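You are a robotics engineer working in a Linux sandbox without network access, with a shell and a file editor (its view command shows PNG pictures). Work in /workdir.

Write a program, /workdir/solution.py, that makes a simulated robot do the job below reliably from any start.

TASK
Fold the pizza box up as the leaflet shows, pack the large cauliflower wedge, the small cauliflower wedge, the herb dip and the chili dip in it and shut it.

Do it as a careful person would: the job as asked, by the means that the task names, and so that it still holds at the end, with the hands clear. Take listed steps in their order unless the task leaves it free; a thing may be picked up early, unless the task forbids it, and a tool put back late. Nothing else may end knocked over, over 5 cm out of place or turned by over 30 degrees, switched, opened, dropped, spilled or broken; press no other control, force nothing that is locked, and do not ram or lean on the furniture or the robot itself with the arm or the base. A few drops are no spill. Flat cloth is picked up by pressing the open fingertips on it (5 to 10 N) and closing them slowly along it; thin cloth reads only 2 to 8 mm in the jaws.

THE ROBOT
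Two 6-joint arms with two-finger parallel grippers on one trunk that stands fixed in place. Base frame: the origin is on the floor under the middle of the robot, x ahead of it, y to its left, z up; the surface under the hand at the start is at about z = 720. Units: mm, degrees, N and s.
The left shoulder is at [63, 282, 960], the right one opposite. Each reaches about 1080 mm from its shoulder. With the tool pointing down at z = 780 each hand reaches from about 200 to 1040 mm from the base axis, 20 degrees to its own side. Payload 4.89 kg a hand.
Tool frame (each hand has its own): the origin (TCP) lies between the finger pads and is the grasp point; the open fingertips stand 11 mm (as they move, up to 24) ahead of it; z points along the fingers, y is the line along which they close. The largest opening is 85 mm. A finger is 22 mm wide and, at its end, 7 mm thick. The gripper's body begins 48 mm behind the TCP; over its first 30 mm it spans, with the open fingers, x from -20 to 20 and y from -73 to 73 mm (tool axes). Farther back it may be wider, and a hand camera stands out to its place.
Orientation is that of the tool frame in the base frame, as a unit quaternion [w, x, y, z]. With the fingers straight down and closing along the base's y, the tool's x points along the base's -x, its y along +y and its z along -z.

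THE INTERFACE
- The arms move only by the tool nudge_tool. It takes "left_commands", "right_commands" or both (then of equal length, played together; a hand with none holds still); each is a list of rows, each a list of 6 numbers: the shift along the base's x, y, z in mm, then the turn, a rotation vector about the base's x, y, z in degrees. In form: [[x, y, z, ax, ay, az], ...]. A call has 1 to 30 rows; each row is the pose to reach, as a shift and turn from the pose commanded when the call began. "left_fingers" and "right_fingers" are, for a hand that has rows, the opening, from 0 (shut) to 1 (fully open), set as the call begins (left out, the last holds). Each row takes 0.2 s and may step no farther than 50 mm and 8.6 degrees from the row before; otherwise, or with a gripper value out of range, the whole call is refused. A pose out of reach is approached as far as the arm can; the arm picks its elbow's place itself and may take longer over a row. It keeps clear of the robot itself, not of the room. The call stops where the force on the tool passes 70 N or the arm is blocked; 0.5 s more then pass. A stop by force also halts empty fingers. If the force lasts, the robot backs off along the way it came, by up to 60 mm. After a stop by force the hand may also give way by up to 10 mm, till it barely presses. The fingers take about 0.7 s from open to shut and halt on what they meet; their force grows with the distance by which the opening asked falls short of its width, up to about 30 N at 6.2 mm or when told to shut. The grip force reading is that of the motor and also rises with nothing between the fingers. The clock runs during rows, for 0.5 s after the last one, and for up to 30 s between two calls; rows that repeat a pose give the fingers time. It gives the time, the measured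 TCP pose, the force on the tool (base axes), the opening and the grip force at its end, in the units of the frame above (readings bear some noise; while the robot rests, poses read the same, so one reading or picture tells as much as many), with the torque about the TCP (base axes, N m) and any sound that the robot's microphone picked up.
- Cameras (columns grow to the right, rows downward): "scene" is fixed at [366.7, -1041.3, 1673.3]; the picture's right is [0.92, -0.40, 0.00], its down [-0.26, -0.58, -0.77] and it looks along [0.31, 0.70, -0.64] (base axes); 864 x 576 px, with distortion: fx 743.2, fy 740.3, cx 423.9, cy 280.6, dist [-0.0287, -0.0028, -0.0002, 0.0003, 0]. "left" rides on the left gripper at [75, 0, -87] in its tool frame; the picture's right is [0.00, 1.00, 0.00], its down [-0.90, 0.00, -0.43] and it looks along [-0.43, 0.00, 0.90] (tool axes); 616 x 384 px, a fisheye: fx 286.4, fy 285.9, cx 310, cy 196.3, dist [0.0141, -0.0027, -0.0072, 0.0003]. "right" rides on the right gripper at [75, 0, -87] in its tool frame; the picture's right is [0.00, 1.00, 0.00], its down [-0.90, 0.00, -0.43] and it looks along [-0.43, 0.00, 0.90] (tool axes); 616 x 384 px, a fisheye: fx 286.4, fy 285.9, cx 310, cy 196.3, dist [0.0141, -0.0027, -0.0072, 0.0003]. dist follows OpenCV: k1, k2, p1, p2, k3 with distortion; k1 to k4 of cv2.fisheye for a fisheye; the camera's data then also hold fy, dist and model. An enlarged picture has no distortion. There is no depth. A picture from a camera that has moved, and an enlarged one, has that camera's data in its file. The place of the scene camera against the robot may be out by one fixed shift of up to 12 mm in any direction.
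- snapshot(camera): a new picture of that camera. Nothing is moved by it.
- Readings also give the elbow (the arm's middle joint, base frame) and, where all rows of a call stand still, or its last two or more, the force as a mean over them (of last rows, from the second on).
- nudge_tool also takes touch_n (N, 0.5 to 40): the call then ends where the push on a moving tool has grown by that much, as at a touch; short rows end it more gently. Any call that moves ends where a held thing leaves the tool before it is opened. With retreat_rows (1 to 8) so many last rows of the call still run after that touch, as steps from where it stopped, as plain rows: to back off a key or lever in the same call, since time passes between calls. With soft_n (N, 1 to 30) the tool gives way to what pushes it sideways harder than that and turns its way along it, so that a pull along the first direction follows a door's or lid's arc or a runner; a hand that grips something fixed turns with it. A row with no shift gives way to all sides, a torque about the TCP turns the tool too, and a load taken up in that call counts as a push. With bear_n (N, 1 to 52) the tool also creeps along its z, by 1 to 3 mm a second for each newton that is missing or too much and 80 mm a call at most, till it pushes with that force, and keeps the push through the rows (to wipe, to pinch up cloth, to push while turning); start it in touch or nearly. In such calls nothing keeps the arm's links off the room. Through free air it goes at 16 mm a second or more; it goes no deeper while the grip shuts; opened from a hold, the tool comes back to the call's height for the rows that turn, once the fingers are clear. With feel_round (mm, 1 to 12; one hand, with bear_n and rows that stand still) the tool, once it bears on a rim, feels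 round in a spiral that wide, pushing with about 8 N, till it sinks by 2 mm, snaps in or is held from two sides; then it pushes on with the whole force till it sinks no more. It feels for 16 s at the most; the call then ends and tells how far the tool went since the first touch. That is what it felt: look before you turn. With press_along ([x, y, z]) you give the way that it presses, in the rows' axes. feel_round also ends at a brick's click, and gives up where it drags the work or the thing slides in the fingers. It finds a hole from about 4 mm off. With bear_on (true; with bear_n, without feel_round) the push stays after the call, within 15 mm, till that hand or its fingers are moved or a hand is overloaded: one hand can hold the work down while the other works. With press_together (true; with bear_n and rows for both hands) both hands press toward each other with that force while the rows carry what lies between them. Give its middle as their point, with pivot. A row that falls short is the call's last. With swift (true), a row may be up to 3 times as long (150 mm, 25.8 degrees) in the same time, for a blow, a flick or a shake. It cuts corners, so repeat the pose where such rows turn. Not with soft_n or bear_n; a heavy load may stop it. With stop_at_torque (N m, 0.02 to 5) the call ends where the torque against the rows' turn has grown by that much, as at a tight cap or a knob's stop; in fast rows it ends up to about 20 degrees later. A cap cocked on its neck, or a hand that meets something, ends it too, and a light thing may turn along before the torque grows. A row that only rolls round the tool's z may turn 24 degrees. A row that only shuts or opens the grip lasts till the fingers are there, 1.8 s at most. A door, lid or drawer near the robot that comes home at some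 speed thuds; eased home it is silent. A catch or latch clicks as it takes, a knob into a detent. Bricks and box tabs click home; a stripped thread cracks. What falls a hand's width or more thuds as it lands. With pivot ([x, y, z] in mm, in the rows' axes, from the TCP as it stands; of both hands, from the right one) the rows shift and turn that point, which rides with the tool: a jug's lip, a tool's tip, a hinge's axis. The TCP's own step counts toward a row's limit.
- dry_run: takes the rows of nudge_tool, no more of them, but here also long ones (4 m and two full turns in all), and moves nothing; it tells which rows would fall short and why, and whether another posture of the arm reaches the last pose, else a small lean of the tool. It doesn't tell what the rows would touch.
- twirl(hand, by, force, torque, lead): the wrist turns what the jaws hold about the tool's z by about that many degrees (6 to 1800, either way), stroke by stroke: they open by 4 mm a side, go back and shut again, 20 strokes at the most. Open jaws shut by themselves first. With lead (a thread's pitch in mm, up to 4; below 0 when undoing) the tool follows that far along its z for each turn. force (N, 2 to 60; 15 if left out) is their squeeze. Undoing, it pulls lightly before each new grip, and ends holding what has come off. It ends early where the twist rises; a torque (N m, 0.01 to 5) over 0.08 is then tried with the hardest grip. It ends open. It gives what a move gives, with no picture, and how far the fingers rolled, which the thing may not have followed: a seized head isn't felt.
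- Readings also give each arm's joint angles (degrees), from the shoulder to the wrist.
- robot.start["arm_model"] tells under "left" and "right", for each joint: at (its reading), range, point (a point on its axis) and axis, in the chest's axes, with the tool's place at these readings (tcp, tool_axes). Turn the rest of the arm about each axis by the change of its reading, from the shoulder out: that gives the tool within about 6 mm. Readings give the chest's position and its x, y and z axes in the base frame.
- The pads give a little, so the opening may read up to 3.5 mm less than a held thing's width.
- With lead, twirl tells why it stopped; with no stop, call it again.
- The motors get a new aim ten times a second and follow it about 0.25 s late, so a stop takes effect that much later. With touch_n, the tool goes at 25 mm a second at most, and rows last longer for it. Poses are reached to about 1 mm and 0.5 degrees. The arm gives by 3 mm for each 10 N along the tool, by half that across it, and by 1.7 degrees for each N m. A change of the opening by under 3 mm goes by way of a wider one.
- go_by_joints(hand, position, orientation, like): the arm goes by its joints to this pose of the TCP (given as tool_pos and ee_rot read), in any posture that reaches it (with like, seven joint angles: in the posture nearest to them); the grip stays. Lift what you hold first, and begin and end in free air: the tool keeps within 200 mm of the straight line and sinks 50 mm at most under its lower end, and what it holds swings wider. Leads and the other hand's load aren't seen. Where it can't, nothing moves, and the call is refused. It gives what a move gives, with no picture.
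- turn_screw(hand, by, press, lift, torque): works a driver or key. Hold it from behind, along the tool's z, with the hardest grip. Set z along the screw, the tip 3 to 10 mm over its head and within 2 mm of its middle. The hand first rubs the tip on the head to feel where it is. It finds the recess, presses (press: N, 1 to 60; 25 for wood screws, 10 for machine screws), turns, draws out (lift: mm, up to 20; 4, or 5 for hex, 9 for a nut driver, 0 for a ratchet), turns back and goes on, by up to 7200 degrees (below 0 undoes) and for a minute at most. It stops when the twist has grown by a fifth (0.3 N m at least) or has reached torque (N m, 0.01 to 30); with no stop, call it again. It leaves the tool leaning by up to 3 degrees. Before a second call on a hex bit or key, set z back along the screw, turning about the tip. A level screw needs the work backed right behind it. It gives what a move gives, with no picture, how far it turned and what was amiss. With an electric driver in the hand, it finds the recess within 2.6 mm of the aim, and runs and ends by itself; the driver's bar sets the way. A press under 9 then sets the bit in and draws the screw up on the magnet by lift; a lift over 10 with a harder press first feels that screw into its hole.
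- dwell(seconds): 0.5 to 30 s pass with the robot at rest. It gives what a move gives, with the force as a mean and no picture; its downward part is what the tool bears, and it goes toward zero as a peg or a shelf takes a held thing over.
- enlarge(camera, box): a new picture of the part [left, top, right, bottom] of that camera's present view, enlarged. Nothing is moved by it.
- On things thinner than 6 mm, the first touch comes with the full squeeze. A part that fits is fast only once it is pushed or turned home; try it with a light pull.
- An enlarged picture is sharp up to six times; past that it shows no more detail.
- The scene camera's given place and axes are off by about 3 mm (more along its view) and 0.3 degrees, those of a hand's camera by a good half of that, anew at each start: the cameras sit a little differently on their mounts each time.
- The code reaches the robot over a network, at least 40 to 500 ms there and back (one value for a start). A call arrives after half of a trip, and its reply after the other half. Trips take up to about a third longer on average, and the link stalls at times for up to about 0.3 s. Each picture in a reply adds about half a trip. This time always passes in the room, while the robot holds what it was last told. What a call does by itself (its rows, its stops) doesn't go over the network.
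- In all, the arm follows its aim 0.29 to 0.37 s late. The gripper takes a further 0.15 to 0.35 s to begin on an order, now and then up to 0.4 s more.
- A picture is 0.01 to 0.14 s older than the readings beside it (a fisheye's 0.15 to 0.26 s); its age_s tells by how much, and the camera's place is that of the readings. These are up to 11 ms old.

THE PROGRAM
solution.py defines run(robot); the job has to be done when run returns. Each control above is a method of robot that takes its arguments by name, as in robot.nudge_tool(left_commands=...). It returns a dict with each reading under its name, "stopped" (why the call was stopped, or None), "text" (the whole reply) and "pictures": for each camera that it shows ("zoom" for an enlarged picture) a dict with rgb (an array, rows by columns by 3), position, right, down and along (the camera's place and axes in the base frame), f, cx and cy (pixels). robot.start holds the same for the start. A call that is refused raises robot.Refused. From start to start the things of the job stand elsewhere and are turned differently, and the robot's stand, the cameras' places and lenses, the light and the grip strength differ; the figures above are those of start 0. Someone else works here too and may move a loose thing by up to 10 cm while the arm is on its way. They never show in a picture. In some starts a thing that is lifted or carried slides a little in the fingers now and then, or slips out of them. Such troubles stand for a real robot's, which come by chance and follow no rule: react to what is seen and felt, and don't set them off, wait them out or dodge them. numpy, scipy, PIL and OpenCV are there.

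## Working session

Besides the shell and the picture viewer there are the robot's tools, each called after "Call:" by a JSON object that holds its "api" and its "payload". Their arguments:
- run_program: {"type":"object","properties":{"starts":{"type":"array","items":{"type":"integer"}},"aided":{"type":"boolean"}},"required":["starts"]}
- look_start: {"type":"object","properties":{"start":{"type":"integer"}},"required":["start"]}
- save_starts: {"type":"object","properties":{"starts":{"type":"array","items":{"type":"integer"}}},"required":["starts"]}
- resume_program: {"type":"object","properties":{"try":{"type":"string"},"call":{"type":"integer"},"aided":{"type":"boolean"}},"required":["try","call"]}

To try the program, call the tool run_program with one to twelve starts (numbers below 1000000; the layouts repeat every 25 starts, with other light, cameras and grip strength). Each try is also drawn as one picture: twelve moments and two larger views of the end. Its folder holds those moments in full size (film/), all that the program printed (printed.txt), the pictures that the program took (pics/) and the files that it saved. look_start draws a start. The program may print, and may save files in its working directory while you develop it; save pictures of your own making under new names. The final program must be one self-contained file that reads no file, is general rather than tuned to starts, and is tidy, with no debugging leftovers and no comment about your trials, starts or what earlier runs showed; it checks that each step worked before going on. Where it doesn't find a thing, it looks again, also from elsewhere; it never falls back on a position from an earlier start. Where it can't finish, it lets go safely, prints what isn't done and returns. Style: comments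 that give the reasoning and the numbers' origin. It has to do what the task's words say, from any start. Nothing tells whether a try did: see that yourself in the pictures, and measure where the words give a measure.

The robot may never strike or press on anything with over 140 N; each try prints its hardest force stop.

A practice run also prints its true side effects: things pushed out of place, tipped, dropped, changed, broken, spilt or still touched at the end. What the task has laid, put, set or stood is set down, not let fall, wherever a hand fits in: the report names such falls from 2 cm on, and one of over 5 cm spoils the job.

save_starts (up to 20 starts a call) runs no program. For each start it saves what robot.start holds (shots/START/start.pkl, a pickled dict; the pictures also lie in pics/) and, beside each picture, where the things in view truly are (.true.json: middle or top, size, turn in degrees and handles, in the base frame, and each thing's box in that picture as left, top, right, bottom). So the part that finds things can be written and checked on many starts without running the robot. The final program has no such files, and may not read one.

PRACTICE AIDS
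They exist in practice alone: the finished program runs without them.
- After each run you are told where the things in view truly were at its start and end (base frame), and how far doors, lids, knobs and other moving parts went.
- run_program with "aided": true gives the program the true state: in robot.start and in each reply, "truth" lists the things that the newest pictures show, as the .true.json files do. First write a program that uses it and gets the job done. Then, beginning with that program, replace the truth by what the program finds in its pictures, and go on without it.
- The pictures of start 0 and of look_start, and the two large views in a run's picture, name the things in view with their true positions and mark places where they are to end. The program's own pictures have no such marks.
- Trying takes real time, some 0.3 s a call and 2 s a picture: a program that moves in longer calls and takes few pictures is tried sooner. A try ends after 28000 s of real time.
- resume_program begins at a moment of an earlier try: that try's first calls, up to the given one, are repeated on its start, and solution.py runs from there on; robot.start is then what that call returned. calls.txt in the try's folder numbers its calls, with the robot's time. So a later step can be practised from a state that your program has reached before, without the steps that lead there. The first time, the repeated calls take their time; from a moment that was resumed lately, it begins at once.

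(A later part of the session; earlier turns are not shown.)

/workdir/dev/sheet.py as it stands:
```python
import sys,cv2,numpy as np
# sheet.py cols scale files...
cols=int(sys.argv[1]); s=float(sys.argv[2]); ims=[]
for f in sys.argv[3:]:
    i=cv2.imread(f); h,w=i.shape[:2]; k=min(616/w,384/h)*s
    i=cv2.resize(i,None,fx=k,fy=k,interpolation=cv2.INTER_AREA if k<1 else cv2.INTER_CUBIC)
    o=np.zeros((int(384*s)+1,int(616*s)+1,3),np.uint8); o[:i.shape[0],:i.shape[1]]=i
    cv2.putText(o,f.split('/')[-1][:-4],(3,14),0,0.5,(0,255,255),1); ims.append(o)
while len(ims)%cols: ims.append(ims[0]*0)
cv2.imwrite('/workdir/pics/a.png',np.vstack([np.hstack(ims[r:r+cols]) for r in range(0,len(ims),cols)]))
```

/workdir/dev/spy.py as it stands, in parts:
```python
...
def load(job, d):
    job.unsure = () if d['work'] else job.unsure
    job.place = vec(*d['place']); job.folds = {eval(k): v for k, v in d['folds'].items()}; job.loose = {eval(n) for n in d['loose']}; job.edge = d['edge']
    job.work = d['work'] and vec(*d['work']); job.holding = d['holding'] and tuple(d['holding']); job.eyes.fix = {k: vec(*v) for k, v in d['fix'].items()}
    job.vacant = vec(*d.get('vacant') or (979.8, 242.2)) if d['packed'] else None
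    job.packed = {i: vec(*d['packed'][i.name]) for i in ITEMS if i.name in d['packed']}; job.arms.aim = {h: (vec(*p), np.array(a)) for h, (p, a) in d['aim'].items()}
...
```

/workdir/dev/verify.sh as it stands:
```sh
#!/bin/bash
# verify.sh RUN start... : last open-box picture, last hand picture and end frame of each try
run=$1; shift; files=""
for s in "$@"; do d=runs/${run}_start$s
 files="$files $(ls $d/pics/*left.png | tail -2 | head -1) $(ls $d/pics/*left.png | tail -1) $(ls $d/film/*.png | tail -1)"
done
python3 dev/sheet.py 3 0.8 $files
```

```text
truly, at the start (base frame, mm): pizza box middle [731.0, -48.0, 721.0], turned -176.0 degrees; large cauliflower wedge middle [845.0, 270.0, 734.0], turned -87.0 degrees; pizza box inside top [731.0, -49.0, 723.0], turned -176.0 degrees; small cauliflower wedge middle [933.0, 273.0, 734.0], turned 93.0 degrees; herb dip middle [748.0, 306.0, 734.0], turned -87.0 degrees; chili dip middle [752.0, 224.0, 734.0], turned -87.0 degrees; pizza box right back ear middle [612.0, -189.0, 721.0], turned to 0.0 degrees (shut 90.0, open 0.0); pizza box back wall middle [740.0, -182.0, 721.0], turned to -0.0 degrees (shut 90.0, open 0.0); pizza box right side middle [602.0, -57.0, 721.0], turned to 0.0 degrees (shut 90.0, open 0.0); pizza box right lid wing middle [631.0, -322.0, 721.0], turned to 0.0 degrees (shut 90.0, open 0.0); pizza box lid middle [750.0, -310.0, 721.0], turned to 0.0 degrees (shut 90.0, open 0.0); pizza box right front ear middle [593.0, 75.0, 721.0], turned to -0.0 degrees (shut 90.0, open 0.0); pizza box left back ear middle [869.0, -171.0, 721.0], turned to 0.0 degrees (shut 90.0, open 0.0); pizza box inner wall middle [717.0, 147.0, 721.0], turned to 0.0 degrees (shut 90.0, open 0.0); pizza box wall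 top middle [719.0, 117.0, 721.0], turned to -0.0 degrees (shut 90.0, open 0.0); pizza box left side middle [860.0, -38.0, 721.0], turned to 0.0 degrees (shut 90.0, open 0.0)
truly, at the end (base frame, mm): pizza box wall top middle [704.0, 28.0, 776.0], turned to 94.4 degrees (shut 90.0, open 0.0); pizza box lid flap middle [704.0, 20.0, 752.0], turned to 87.1 degrees (shut 90.0, open 0.0); pizza box front wall middle [704.0, 31.0, 749.0], turned to 89.5 degrees (shut 90.0, open 0.0); pizza box inner wall middle [704.0, 24.0, 749.0], turned to 84.8 degrees (shut 90.0, open 0.0); pizza box back wall middle [707.0, -183.0, 749.0], turned to 87.7 degrees (shut 90.0, open 0.0); pizza box lid middle [706.0, -82.0, 776.0], turned to 92.7 degrees (shut 90.0, open 0.0); pizza box left lid wing middle [801.0, -78.0, 754.0], turned to 93.7 degrees (shut 90.0, open 0.0); pizza box left side middle [807.0, -74.0, 749.0], turned to 89.7 degrees (shut 90.0, open 0.0); pizza box right lid wing middle [610.0, -80.0, 754.0], turned to 92.7 degrees (shut 90.0, open 0.0); pizza box right side middle [604.0, -77.0, 749.0], turned to 89.7 degrees (shut 90.0, open 0.0); small sheet pan middle [840.0, 269.0, 725.0], turned -87.0 degrees; pizza box leaflet middle [1117.0, -157.0, 853.0], turned -105.0 degrees
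truly, parts that move: pizza box right back ear turns from 90 (shut) to 0 (open) degrees: 0 at the start, -27.9 to 146.4 on the way, 89.5 at the end; pizza box back wall turns from 90 (shut) to 0 (open) degrees: -0 at the start, -0.6 to 90.5 on the way, 87.7 at the end; pizza box right side turns from 90 (shut) to 0 (open) degrees: 0 at the start, 0 to 146.9 on the way, 89.7 at the end; pizza box right lid wing turns from 90 (shut) to 0 (open) degrees: 0 at the start, 0 to 156.8 on the way, 92.7 at the end; pizza box lid turns from 90 (shut) to 0 (open) degrees: 0 at the start, -0.2 to 92.7 on the way, 92.7 at the end; pizza box right front ear turns from 90 (shut) to 0 (open) degrees: -0 at the start, -27.9 to 146.4 on the way, 89.6 at the end; pizza box left back ear turns from 90 (shut) to 0 (open) degrees: 0 at the start, -28.4 to 145.8 on the way, 89.5 at the end; pizza box inner wall turns from 90 (shut) to 0 (open) degrees: 0 at the start, 0 to 108.3 on the way, 84.8 at the end
The box is folded, packed and shut.

start 116: the program ran to its end; ended at 904 s after 383 calls; force stops 0; side effects: none; picture: runs/071_start116/film.png
truly, at the start (base frame, mm): pizza box middle [739.0, -66.0, 721.0], turned 180.0 degrees; large cauliflower wedge middle [893.0, 247.0, 734.0], turned -90.0 degrees; pizza box inside top [739.0, -67.0, 723.0], turned 180.0 degrees; small cauliflower wedge middle [981.0, 244.0, 734.0], turned 90.0 degrees; herb dip middle [798.0, 287.0, 734.0], turned -90.0 degrees; chili dip middle [798.0, 205.0, 734.0], turned -90.0 degrees; pizza box right back ear middle [610.0, -198.0, 721.0], turned to 0.0 degrees (shut 90.0, open 0.0); pizza box back wall middle [739.0, -200.0, 721.0], turned to -0.0 degrees (shut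 90.0, open 0.0); pizza box right side middle [610.0, -66.0, 721.0], turned to 0.0 degrees (shut 90.0, open 0.0); pizza box right lid wing middle [620.0, -333.0, 721.0], turned to 0.0 degrees (shut 90.0, open 0.0); pizza box lid middle [739.0, -329.0, 721.0], turned to 0.0 degrees (shut 90.0, open 0.0); pizza box left back ear middle [868.0, -198.0, 721.0], turned to 0.0 degrees (shut 90.0, open 0.0); pizza box left side middle [868.0, -66.0, 721.0], turned to 0.0 degrees (shut 90.0, open 0.0); pizza box left lid wing middle [858.0, -333.0, 721.0], turned to 0.0 degrees (shut 90.0, open 0.0); pizza box right front ear middle [610.0, 67.0, 721.0], turned to -0.0 degrees (shut 90.0, open 0.0); pizza box front wall middle [739.0, 69.0, 721.0], turned to -0.0 degrees (shut 90.0, open 0.0)
truly, at the end (base frame, mm): pizza box middle [655.0, -98.0, 721.0], turned 180.0 degrees; pizza box inside top [655.0, -100.0, 723.0], turned 180.0 degrees; pizza box wall top middle [655.0, 5.0, 776.0], turned to 94.4 degrees (shut 90.0, open 0.0); pizza box lid flap middle [655.0, -3.0, 752.0], turned to 87.0 degrees (shut 90.0, open 0.0); pizza box front wall middle [655.0, 9.0, 749.0], turned to 89.5 degrees (shut 90.0, open 0.0); pizza box inner wall middle [655.0, 2.0, 749.0], turned to 84.9 degrees (shut 90.0, open 0.0); pizza box back wall middle [655.0, -206.0, 749.0], turned to 87.7 degrees (shut 90.0, open 0.0); pizza box lid middle [655.0, -105.0, 776.0], turned to 92.8 degrees (shut 90.0, open 0.0); pizza box left lid wing middle [750.0, -102.0, 754.0], turned to 93.5 degrees (shut 90.0, open 0.0); pizza box left side middle [756.0, -98.0, 749.0], turned to 89.7 degrees (shut 90.0, open 0.0); pizza box right lid wing middle [559.0, -101.0, 754.0], turned to 91.8 degrees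 (shut 90.0, open 0.0); pizza box right side middle [553.0, -98.0, 749.0], turned to 89.7 degrees (shut 90.0, open 0.0); small sheet pan middle [888.0, 246.0, 725.0], turned -90.0 degrees; pizza box leaflet middle [1062.0, -216.0, 853.0], turned -97.0 degrees
truly, parts that move: pizza box right back ear turns from 90 (shut) to 0 (open) degrees: 0 at the start, -28 to 145.4 on the way, 89.5 at the end; pizza box back wall turns from 90 (shut) to 0 (open) degrees: -0 at the start, -1 to 90.5 on the way, 87.7 at the end; pizza box right side turns from 90 (shut) to 0 (open) degrees: 0 at the start, 0 to 147 on the way, 89.7 at the end; pizza box right lid wing turns from 90 (shut) to 0 (open) degrees: 0 at the start, 0 to 156.2 on the way, 91.8 at the end; pizza box lid turns from 90 (shut) to 0 (open) degrees: 0 at the start, -0.2 to 92.8 on the way, 92.8 at the end; pizza box left back ear turns from 90 (shut) to 0 (open) degrees: 0 at the start, -29.8 to 145 on the way, 89.5 at the end; pizza box left side turns from 90 (shut) to 0 (open) degrees: 0 at the start, 0 to 147.4 on the way, 89.7 at the end; pizza box left lid wing turns from 90 (shut) to 0 (open) degrees: 0 at the start, 0 to 159 on the way, 93.5 at the end
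The box is folded, packed and shut.

start 118: the program ran to its end; ended at 777 s after 355 calls; force stops 0; side effects: none; picture: runs/071_start118/film.png
truly, at the start (base frame, mm): pizza box middle [768.0, -99.0, 721.0], turned 180.0 degrees; large cauliflower wedge middle [802.0, 215.0, 734.0], turned -92.0 degrees; pizza box inside top [768.0, -101.0, 723.0], turned 180.0 degrees; small cauliflower wedge middle [889.0, 210.0, 734.0], turned 88.0 degrees; herb dip middle [708.0, 258.0, 734.0], turned -92.0 degrees; chili dip middle [705.0, 176.0, 734.0], turned -92.0 degrees; pizza box right side middle [639.0, -98.0, 721.0], turned to 0.0 degrees (shut 90.0, open 0.0); pizza box right back ear middle [638.0, -231.0, 721.0], turned to 0.0 degrees (shut 90.0, open 0.0); pizza box right front ear middle [640.0, 35.0, 721.0], turned to -0.0 degrees (shut 90.0, open 0.0); pizza box back wall middle [767.0, -233.0, 721.0], turned to -0.0 degrees (shut 90.0, open 0.0); small sheet pan middle [797.0, 214.0, 725.0], turned -92.0 degrees; door lever middle [489.0, 622.0, 1021.0], turned to -0.0 degrees (shut 0.0, open 40.0); pizza box front wall middle [769.0, 35.0, 721.0], turned to -0.0 degrees (shut 90.0, open 0.0); pizza box right lid wing middle [648.0, -365.0, 721.0], turned to 0.0 degrees (shut 90.0, open 0.0); pizza box inner wall middle [769.0, 97.0, 721.0], turned to 0.0 degrees (shut 90.0, open 0.0); pizza box wall top middle [769.0, 66.0, 721.0], turned to -0.0 degrees (shut 90.0, open 0.0)
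truly, at the end (base frame, mm): pizza box wall top middle [702.0, -25.0, 776.0], turned to 93.0 degrees (shut 90.0, open 0.0); pizza box lid flap middle [703.0, -34.0, 752.0], turned to 87.2 degrees (shut 90.0, open 0.0); pizza box front wall middle [702.0, -22.0, 749.0], turned to 89.5 degrees (shut 90.0, open 0.0); pizza box inner wall middle [702.0, -29.0, 749.0], turned to 86.2 degrees (shut 90.0, open 0.0); pizza box back wall middle [705.0, -237.0, 749.0], turned to 87.7 degrees (shut 90.0, open 0.0); pizza box lid middle [704.0, -136.0, 776.0], turned to 92.6 degrees (shut 90.0, open 0.0); pizza box left lid wing middle [799.0, -131.0, 754.0], turned to 94.4 degrees (shut 90.0, open 0.0); pizza box left side middle [805.0, -128.0, 749.0], turned to 89.6 degrees (shut 90.0, open 0.0); pizza box right lid wing middle [608.0, -134.0, 754.0], turned to 93.9 degrees (shut 90.0, open 0.0); pizza box right side middle [602.0, -130.0, 749.0], turned to 89.6 degrees (shut 90.0, open 0.0); small sheet pan middle [797.0, 214.0, 725.0], turned -92.0 degrees; pizza box leaflet middle [1076.0, -234.0, 853.0], turned -92.0 degrees
truly, parts that move: pizza box right side turns from 90 (shut) to 0 (open) degrees: 0 at the start, 0 to 146.7 on the way, 89.6 at the end; pizza box right back ear turns from 90 (shut) to 0 (open) degrees: 0 at the start, -27.9 to 148.7 on the way, 89.5 at the end; pizza box right front ear turns from 90 (shut) to 0 (open) degrees: -0 at the start, -27.9 to 146.5 on the way, 89.6 at the end; pizza box back wall turns from 90 (shut) to 0 (open) degrees: -0 at the start, -0.2 to 90.4 on the way, 87.7 at the end; door lever turns from 0 (shut) to 40 (open) degrees: -0 at the start, -0 to -0 on the way, -0 at the end; pizza box front wall turns from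 90 (shut) to 0 (open) degrees: -0 at the start, -0.1 to 90.6 on the way, 89.5 at the end; pizza box right lid wing turns from 90 (shut) to 0 (open) degrees: 0 at the start, 0 to 159.5 on the way, 93.9 at the end; pizza box inner wall turns from 90 (shut) to 0 (open) degrees: 0 at the start, 0 to 109.2 on the way, 86.2 at the end
The box is folded, packed and shut.

start 120: the program ran to its end; ended at 797 s after 361 calls; force stops 0; side effects: none; picture: runs/071_start120/film.png
truly, at the start (base frame, mm): pizza box middle [756.0, 12.0, 721.0], turned 176.0 degrees; large cauliflower wedge middle [820.0, 329.0, 734.0], turned 81.0 degrees; pizza box inside top [756.0, 10.0, 723.0], turned 176.0 degrees; small cauliflower wedge middle [733.0, 345.0, 734.0], turned -99.0 degrees; herb dip middle [907.0, 275.0, 734.0], turned 81.0 degrees; chili dip middle [920.0, 356.0, 734.0], turned 81.0 degrees; pizza box right back ear middle [619.0, -112.0, 721.0], turned to 0.0 degrees (shut 90.0, open 0.0); door lever middle [489.0, 722.0, 1021.0], turned to -0.0 degrees (shut 0.0, open 40.0); pizza box right side middle [627.0, 20.0, 721.0], turned to 0.0 degrees (shut 90.0, open 0.0); pizza box right lid wing middle [620.0, -247.0, 721.0], turned to 0.0 degrees (shut 90.0, open 0.0); pizza box back wall middle [748.0, -122.0, 721.0], turned to -0.0 degrees (shut 90.0, open 0.0); pizza box lid middle [739.0, -251.0, 721.0], turned to 0.0 degrees (shut 90.0, open 0.0); pizza box right front ear middle [635.0, 152.0, 721.0], turned to -0.0 degrees (shut 90.0, open 0.0); door middle [200.0, 722.0, 999.0], turned to 0.0 degrees (shut 0.0, open 100.0); pizza box lid flap middle [732.0, -375.0, 721.0], turned to 0.0 degrees (shut 90.0, open 0.0); pizza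 box left back ear middle [876.0, -128.0, 721.0], turned to 0.0 degrees (shut 90.0, open 0.0)
truly, at the end (base frame, mm): pizza box wall top middle [711.0, 30.0, 776.0], turned to 94.5 degrees (shut 90.0, open 0.0); pizza box lid flap middle [710.0, 22.0, 751.0], turned to 87.0 degrees (shut 90.0, open 0.0); pizza box front wall middle [711.0, 33.0, 749.0], turned to 89.5 degrees (shut 90.0, open 0.0); pizza box inner wall middle [711.0, 26.0, 749.0], turned to 84.8 degrees (shut 90.0, open 0.0); pizza box back wall middle [709.0, -181.0, 749.0], turned to 87.7 degrees (shut 90.0, open 0.0); pizza box lid middle [710.0, -81.0, 775.0], turned to 92.8 degrees (shut 90.0, open 0.0); pizza box left side middle [811.0, -74.0, 749.0], turned to 89.7 degrees (shut 90.0, open 0.0); pizza box right lid wing middle [614.0, -76.0, 754.0], turned to 93.6 degrees (shut 90.0, open 0.0); pizza box right side middle [608.0, -73.0, 749.0], turned to 89.7 degrees (shut 90.0, open 0.0); small sheet pan middle [825.0, 330.0, 725.0], turned 81.0 degrees; pizza box leaflet middle [1142.0, -57.0, 853.0], turned -87.0 degrees
truly, parts that move: pizza box right back ear turns from 90 (shut) to 0 (open) degrees: 0 at the start, -27.9 to 146.4 on the way, 89.5 at the end; door lever turns from 0 (shut) to 40 (open) degrees: -0 at the start, -0 to -0 on the way, -0 at the end; pizza box right side turns from 90 (shut) to 0 (open) degrees: 0 at the start, 0 to 146.8 on the way, 89.7 at the end; pizza box right lid wing turns from 90 (shut) to 0 (open) degrees: 0 at the start, 0 to 158.9 on the way, 93.6 at the end; pizza box back wall turns from 90 (shut) to 0 (open) degrees: -0 at the start, -2 to 90.5 on the way, 87.7 at the end; pizza box lid turns from 90 (shut) to 0 (open) degrees: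 0 at the start, -0.2 to 92.8 on the way, 92.8 at the end; pizza box right front ear turns from 90 (shut) to 0 (open) degrees: -0 at the start, -27.9 to 146.8 on the way, 89.6 at the end; door turns from 0 (shut) to 100 (open) degrees: 0 at the start, 0 to 0 on the way, 0 at the end
The box is folded, packed and shut.

start 121: the program ran to its end; ended at 786 s after 372 calls; force stops 0; side effects: none; picture: runs/071_start121/film.png
truly, at the start (base frame, mm): pizza box middle [767.0, -39.0, 721.0], turned -166.0 degrees; large cauliflower wedge middle [842.0, 282.0, 734.0], turned -89.0 degrees; pizza box inside top [767.0, -40.0, 723.0], turned -166.0 degrees; small cauliflower wedge middle [930.0, 281.0, 734.0], turned 91.0 degrees; herb dip middle [747.0, 320.0, 734.0], turned -89.0 degrees; chili dip middle [748.0, 238.0, 734.0], turned -89.0 degrees; pizza box right side middle [641.0, -69.0, 721.0], turned to 0.0 degrees (shut 90.0, open 0.0); pizza box right front ear middle [610.0, 60.0, 721.0], turned to -0.0 degrees (shut 90.0, open 0.0); door lever middle [489.0, 672.0, 1021.0], turned to -0.0 degrees (shut 0.0, open 40.0); pizza box right back ear middle [673.0, -198.0, 721.0], turned to 0.0 degrees (shut 90.0, open 0.0); small sheet pan middle [837.0, 281.0, 725.0], turned -89.0 degrees; pizza box front wall middle [735.0, 92.0, 721.0], turned to -0.0 degrees (shut 90.0, open 0.0); pizza box back wall middle [799.0, -169.0, 721.0], turned to -0.0 degrees (shut 90.0, open 0.0); pizza box wall top middle [728.0, 122.0, 721.0], turned to -0.0 degrees (shut 90.0, open 0.0); pizza box inner wall middle [721.0, 151.0, 721.0], turned to 0.0 degrees (shut 90.0, open 0.0); pizza box right lid wing middle [715.0, -326.0, 721.0], turned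 to 0.0 degrees (shut 90.0, open 0.0)
truly, at the end (base frame, mm): pizza box inside top [709.0, -73.0, 723.0], turned 180.0 degrees; pizza box wall top middle [710.0, 32.0, 776.0], turned to 94.4 degrees (shut 90.0, open 0.0); pizza box lid flap middle [710.0, 24.0, 751.0], turned to 86.9 degrees (shut 90.0, open 0.0); pizza box front wall middle [710.0, 36.0, 749.0], turned to 89.5 degrees (shut 90.0, open 0.0); pizza box inner wall middle [710.0, 29.0, 749.0], turned to 84.8 degrees (shut 90.0, open 0.0); pizza box back wall middle [709.0, -179.0, 749.0], turned to 87.8 degrees (shut 90.0, open 0.0); pizza box lid middle [709.0, -78.0, 775.0], turned to 92.9 degrees (shut 90.0, open 0.0); pizza box left lid wing middle [805.0, -75.0, 753.0], turned to 93.9 degrees (shut 90.0, open 0.0); pizza box left side middle [811.0, -71.0, 749.0], turned to 89.7 degrees (shut 90.0, open 0.0); pizza box right lid wing middle [614.0, -74.0, 753.0], turned to 93.8 degrees (shut 90.0, open 0.0); pizza box right side middle [608.0, -71.0, 749.0], turned to 89.7 degrees (shut 90.0, open 0.0); small sheet pan middle [837.0, 281.0, 725.0], turned -89.0 degrees; pizza box leaflet middle [1117.0, -213.0, 853.0], turned -74.0 degrees
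truly, parts that move: pizza box right side turns from 90 (shut) to 0 (open) degrees: 0 at the start, 0 to 146.9 on the way, 89.7 at the end; pizza box right front ear turns from 90 (shut) to 0 (open) degrees: -0 at the start, -27.9 to 145.4 on the way, 89.6 at the end; door lever turns from 0 (shut) to 40 (open) degrees: -0 at the start, -0 to -0 on the way, -0 at the end; pizza box right back ear turns from 90 (shut) to 0 (open) degrees: 0 at the start, -27.9 to 145.3 on the way, 89.5 at the end; pizza box front wall turns from 90 (shut) to 0 (open) degrees: -0 at the start, -0 to 90.6 on the way, 89.5 at the end; pizza box back wall turns from 90 (shut) to 0 (open) degrees: -0 at the start, -1.4 to 90.5 on the way, 87.8 at the end; pizza box wall top turns from 90 (shut) to 0 (open) degrees: -0 at the start, -0 to 97.3 on the way, 94.4 at the end; pizza box inner wall turns from 90 (shut) to 0 (open) degrees: 0 at the start, 0 to 109.5 on the way, 84.8 at the end
The box is folded, packed and shut.

start 122: the program ran to its end; ended at 880 s after 359 calls; force stops 0; side effects: none; picture: runs/071_start122/film.png
truly, at the start (base frame, mm): pizza box middle [734.0, -99.0, 721.0], turned -179.0 degrees; large cauliflower wedge middle [765.0, 222.0, 734.0], turned -96.0 degrees; pizza box inside top [734.0, -101.0, 723.0], turned -179.0 degrees; small cauliflower wedge middle [852.0, 211.0, 734.0], turned 84.0 degrees; herb dip middle [674.0, 271.0, 734.0], turned -96.0 degrees; chili dip middle [666.0, 189.0, 734.0], turned -96.0 degrees; pizza box right back ear middle [608.0, -234.0, 721.0], turned to 0.0 degrees (shut 90.0, open 0.0); pizza box right side middle [605.0, -102.0, 721.0], turned to 0.0 degrees (shut 90.0, open 0.0);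 small sheet pan middle [760.0, 221.0, 725.0], turned -96.0 degrees; door lever middle [489.0, 622.0, 1021.0], turned to -0.0 degrees (shut 0.0, open 40.0); pizza box right lid wing middle [621.0, -368.0, 721.0], turned to 0.0 degrees (shut 90.0, open 0.0); pizza box back wall middle [737.0, -233.0, 721.0], turned to -0.0 degrees (shut 90.0, open 0.0); pizza box lid middle [740.0, -362.0, 721.0], turned to 0.0 degrees (shut 90.0, open 0.0); pizza box inner wall middle [730.0, 96.0, 721.0], turned to 0.0 degrees (shut 90.0, open 0.0); pizza box right front ear middle [603.0, 31.0, 721.0], turned to -0.0 degrees (shut 90.0, open 0.0); pizza box wall top middle [731.0, 66.0, 721.0], turned to -0.0 degrees (shut 90.0, open 0.0)
truly, at the end (base frame, mm): pizza box inside top [708.0, -129.0, 723.0], turned 180.0 degrees; pizza box wall top middle [709.0, -23.0, 776.0], turned to 93.6 degrees (shut 90.0, open 0.0); pizza box lid flap middle [709.0, -32.0, 751.0], turned to 86.9 degrees (shut 90.0, open 0.0); pizza box front wall middle [709.0, -20.0, 749.0], turned to 89.5 degrees (shut 90.0, open 0.0); pizza box inner wall middle [709.0, -27.0, 749.0], turned to 85.7 degrees (shut 90.0, open 0.0); pizza box back wall middle [707.0, -235.0, 749.0], turned to 87.8 degrees (shut 90.0, open 0.0); pizza box lid middle [708.0, -134.0, 775.0], turned to 92.9 degrees (shut 90.0, open 0.0); pizza box left lid wing middle [804.0, -131.0, 753.0], turned to 94.6 degrees (shut 90.0, open 0.0); pizza box left side middle [810.0, -128.0, 749.0], turned to 89.6 degrees (shut 90.0, open 0.0); pizza box right lid wing middle [613.0, -130.0, 753.0], turned to 94.7 degrees (shut 90.0, open 0.0); pizza box right side middle [607.0, -126.0, 749.0], turned to 89.6 degrees (shut 90.0, open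 0.0); small sheet pan middle [760.0, 221.0, 725.0], turned -96.0 degrees; pizza box leaflet middle [1079.0, -89.0, 853.0], turned -84.0 degrees
truly, parts that move: pizza box right back ear turns from 90 (shut) to 0 (open) degrees: 0 at the start, -26.9 to 147.2 on the way, 89.5 at the end; pizza box right side turns from 90 (shut) to 0 (open) degrees: 0 at the start, 0 to 146 on the way, 89.6 at the end; door lever turns from 0 (shut) to 40 (open) degrees: -0 at the start, -0 to -0 on the way, -0 at the end; pizza box right lid wing turns from 90 (shut) to 0 (open) degrees: 0 at the start, 0 to 160.6 on the way, 94.7 at the end; pizza box back wall turns from 90 (shut) to 0 (open) degrees: -0 at the start, -1.5 to 90.5 on the way, 87.8 at the end; pizza box lid turns from 90 (shut) to 0 (open) degrees: 0 at the start, -0.2 to 92.9 on the way, 92.9 at the end; pizza box inner wall turns from 90 (shut) to 0 (open) degrees: 0 at the start, 0 to 107.8 on the way, 85.7 at the end; pizza box right front ear turns from 90 (shut) to 0 (open) degrees: -0 at the start, -26.9 to 146.9 on the way, 89.6 at the end
The box is folded, packed and shut.
```

```bash
cd /workdir; md5sum solution.py dev/final_v3.py; dev/verify.sh 071 103 109 110 111; cp pics/a.png pics/v1.png; dev/verify.sh 071 112 114 115 116; cp pics/a.png pics/v2.png; dev/verify.sh 071 118 120 121 122; cp pics/a.png pics/v3.png
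```

```text
284cb91e3a86122bdbe38c06f06bd840  solution.py
284cb91e3a86122bdbe38c06f06bd840  dev/final_v3.py
```

View /workdir/pics/v1.png

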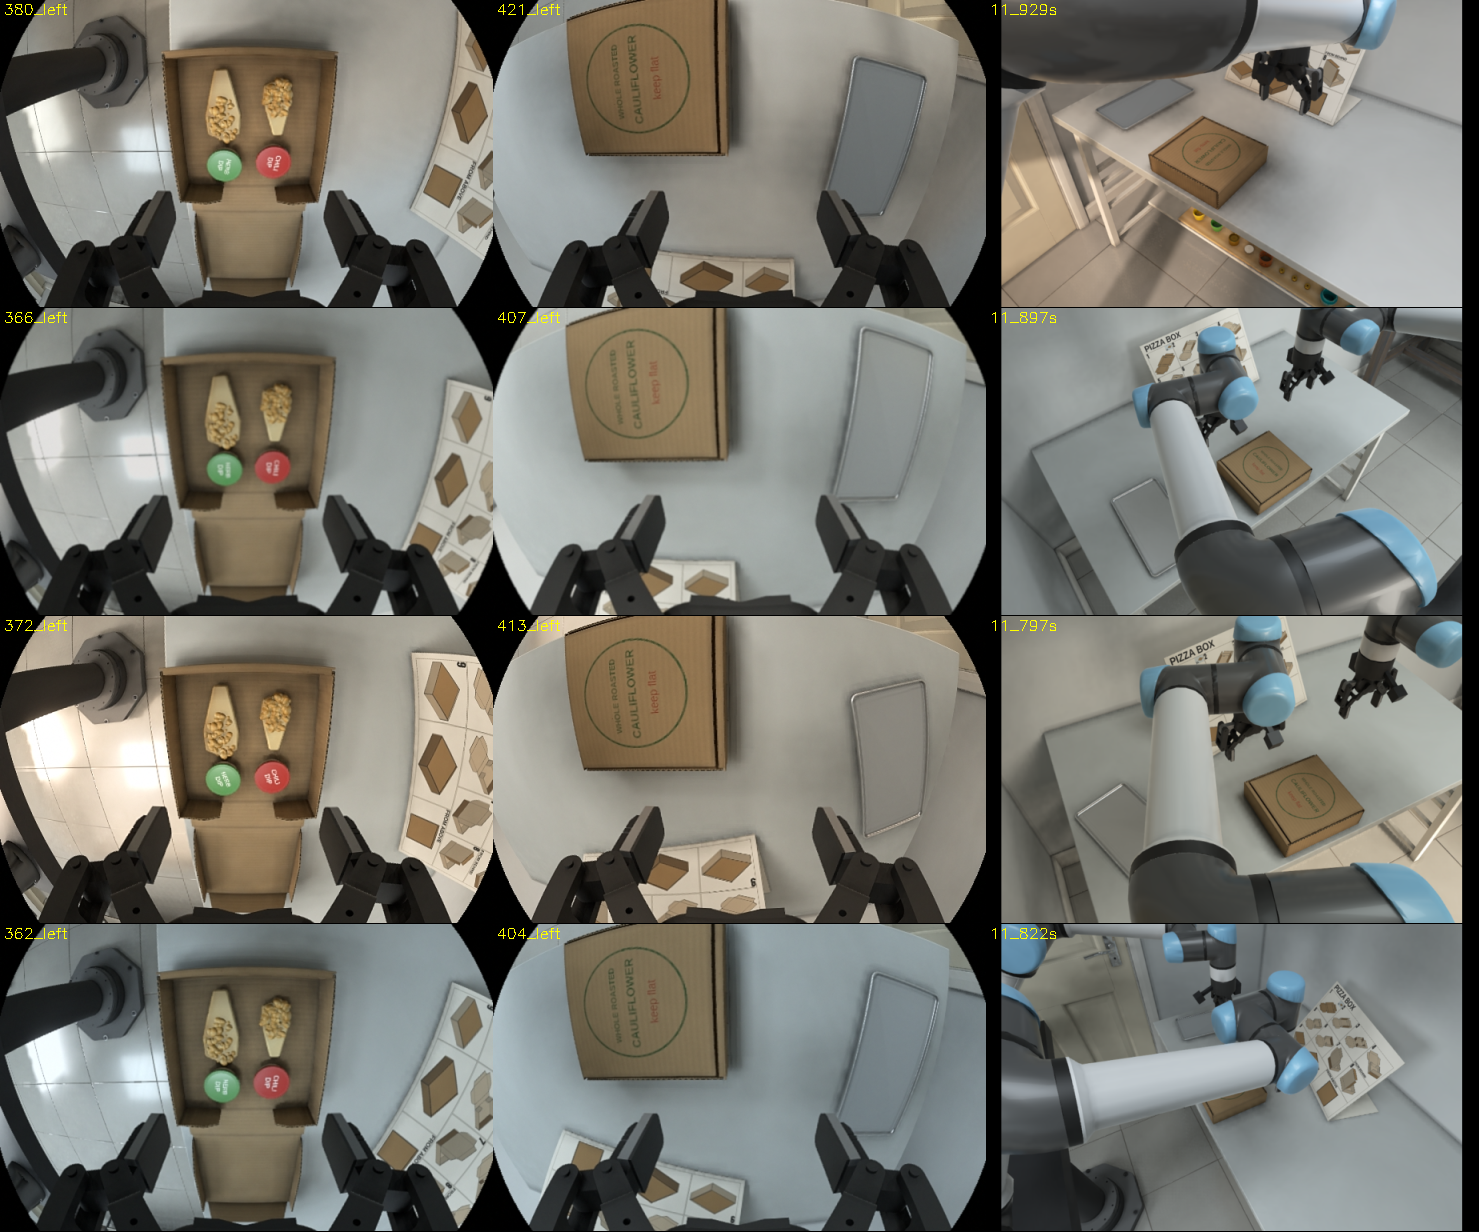

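View /workdir/pics/v2.png

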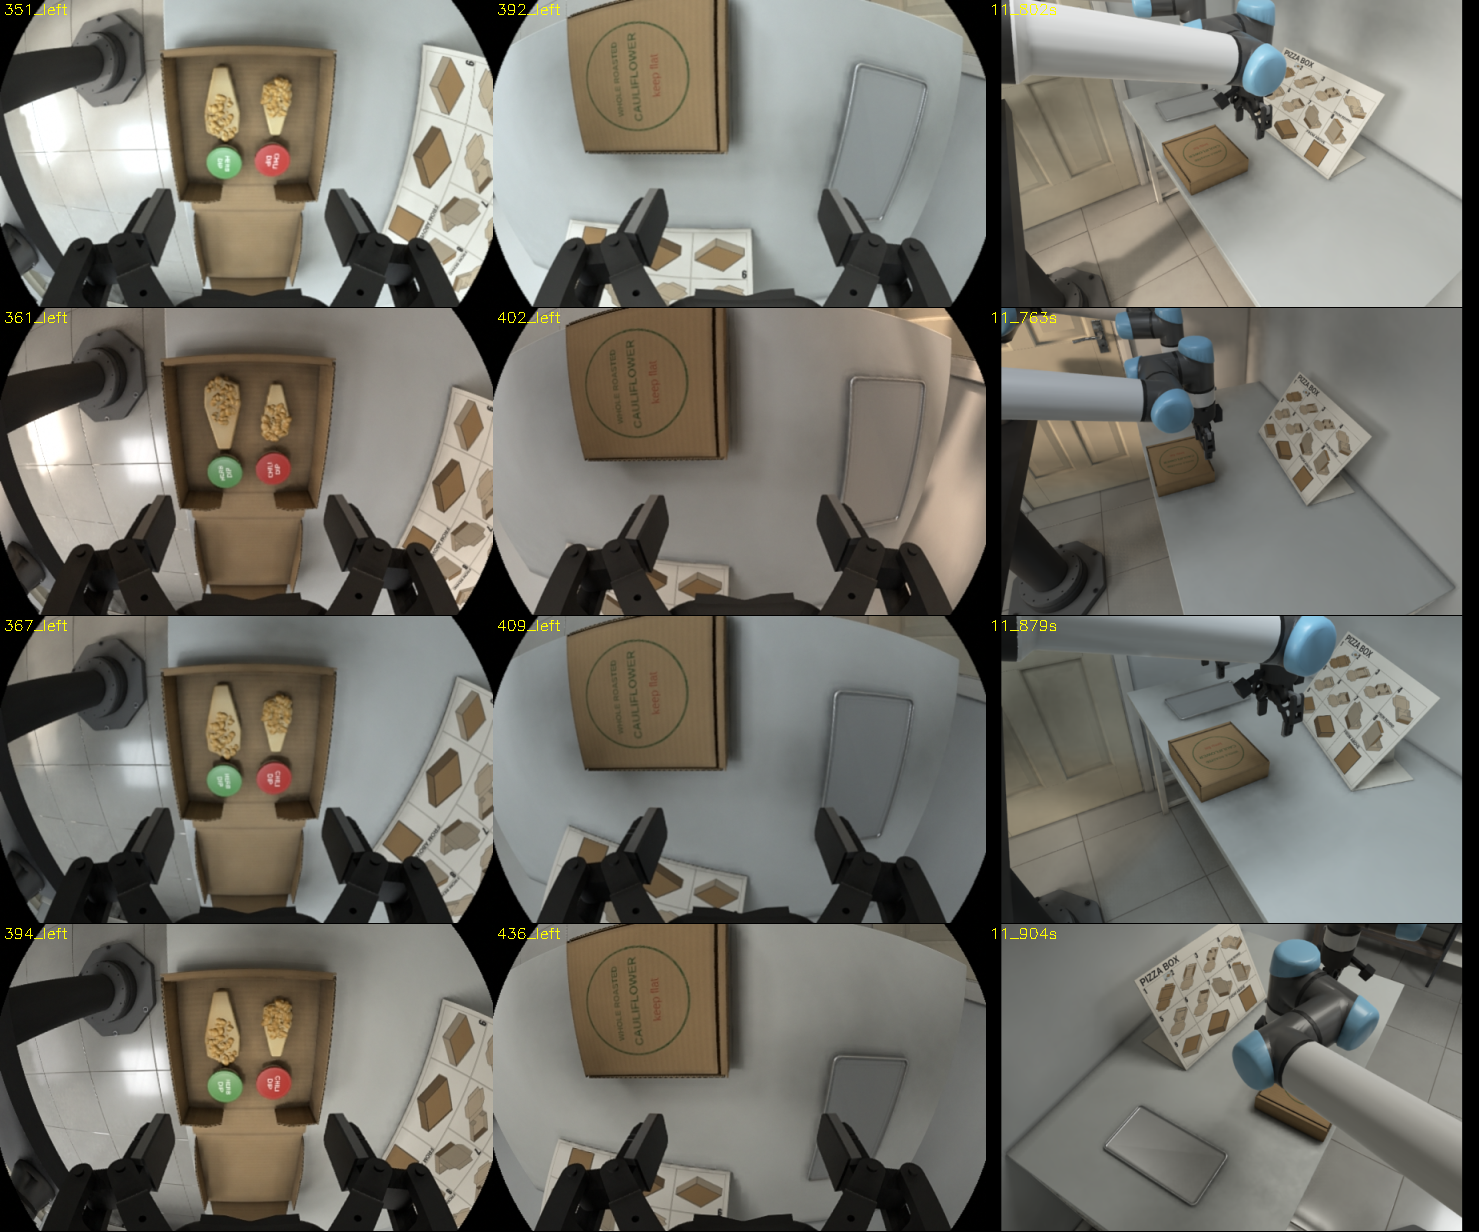

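View /workdir/pics/v3.png

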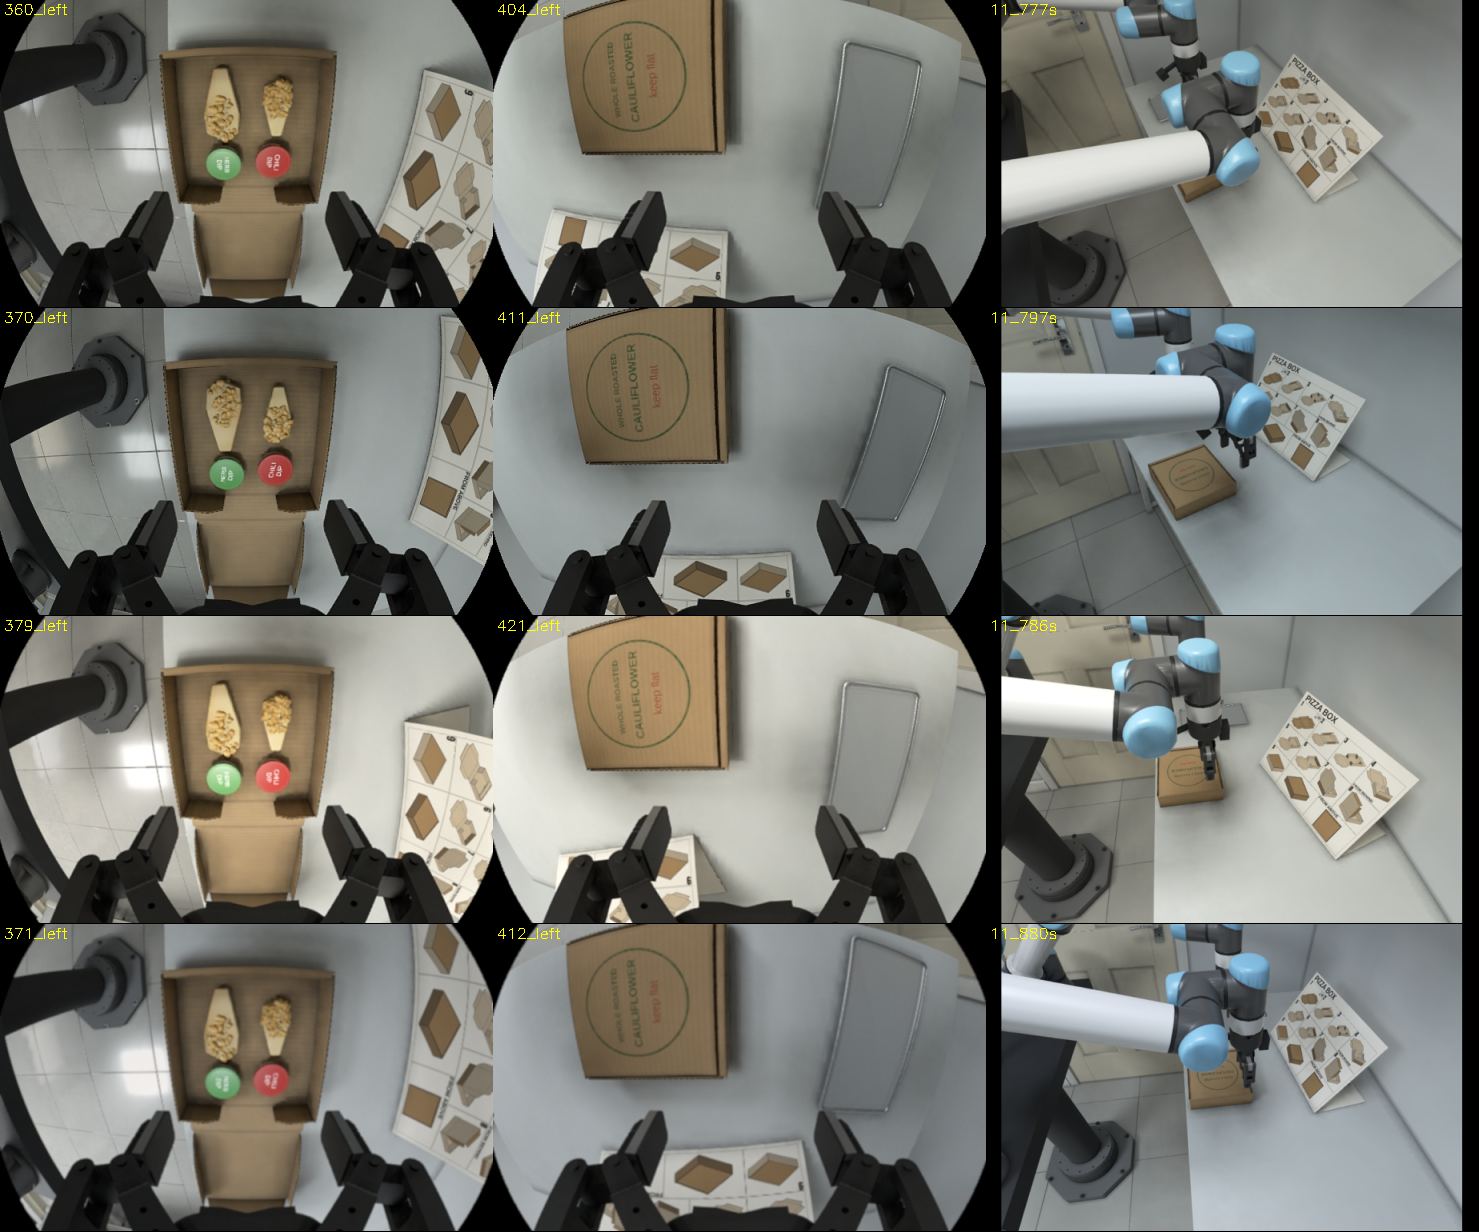

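```bash
cd /workdir; python3 - <<'E'
import glob,json
for f in sorted(glob.glob('runs/071_start103/pics/*_left.json')):
    n=int(f.split('/')[-1][:3])
    if 310<n<365: print(n,json.load(open(f))['position'])
E
```

```text
319 [701.4, -21.0, 1042.2]
321 [701.3, -21.8, 1042.3]
323 [829.5, 369.7, 1054.7]
327 [725.7, 358.8, 930.7]
330 [729.5, 356.3, 866.9]
334 [704.9, -22.1, 1041.3]
336 [795.9, 404.3, 1056.1]
338 [667.1, 11.0, 1057.9]
340 [846.5, 472.4, 1059.0]
343 [785.2, 313.8, 929.6]
347 [767.2, 318.7, 866.9]
358 [698.2, -22.8, 1041.7]
360 [699.9, -22.7, 1041.8]
362 [831.2, 369.7, 1057.7]
```

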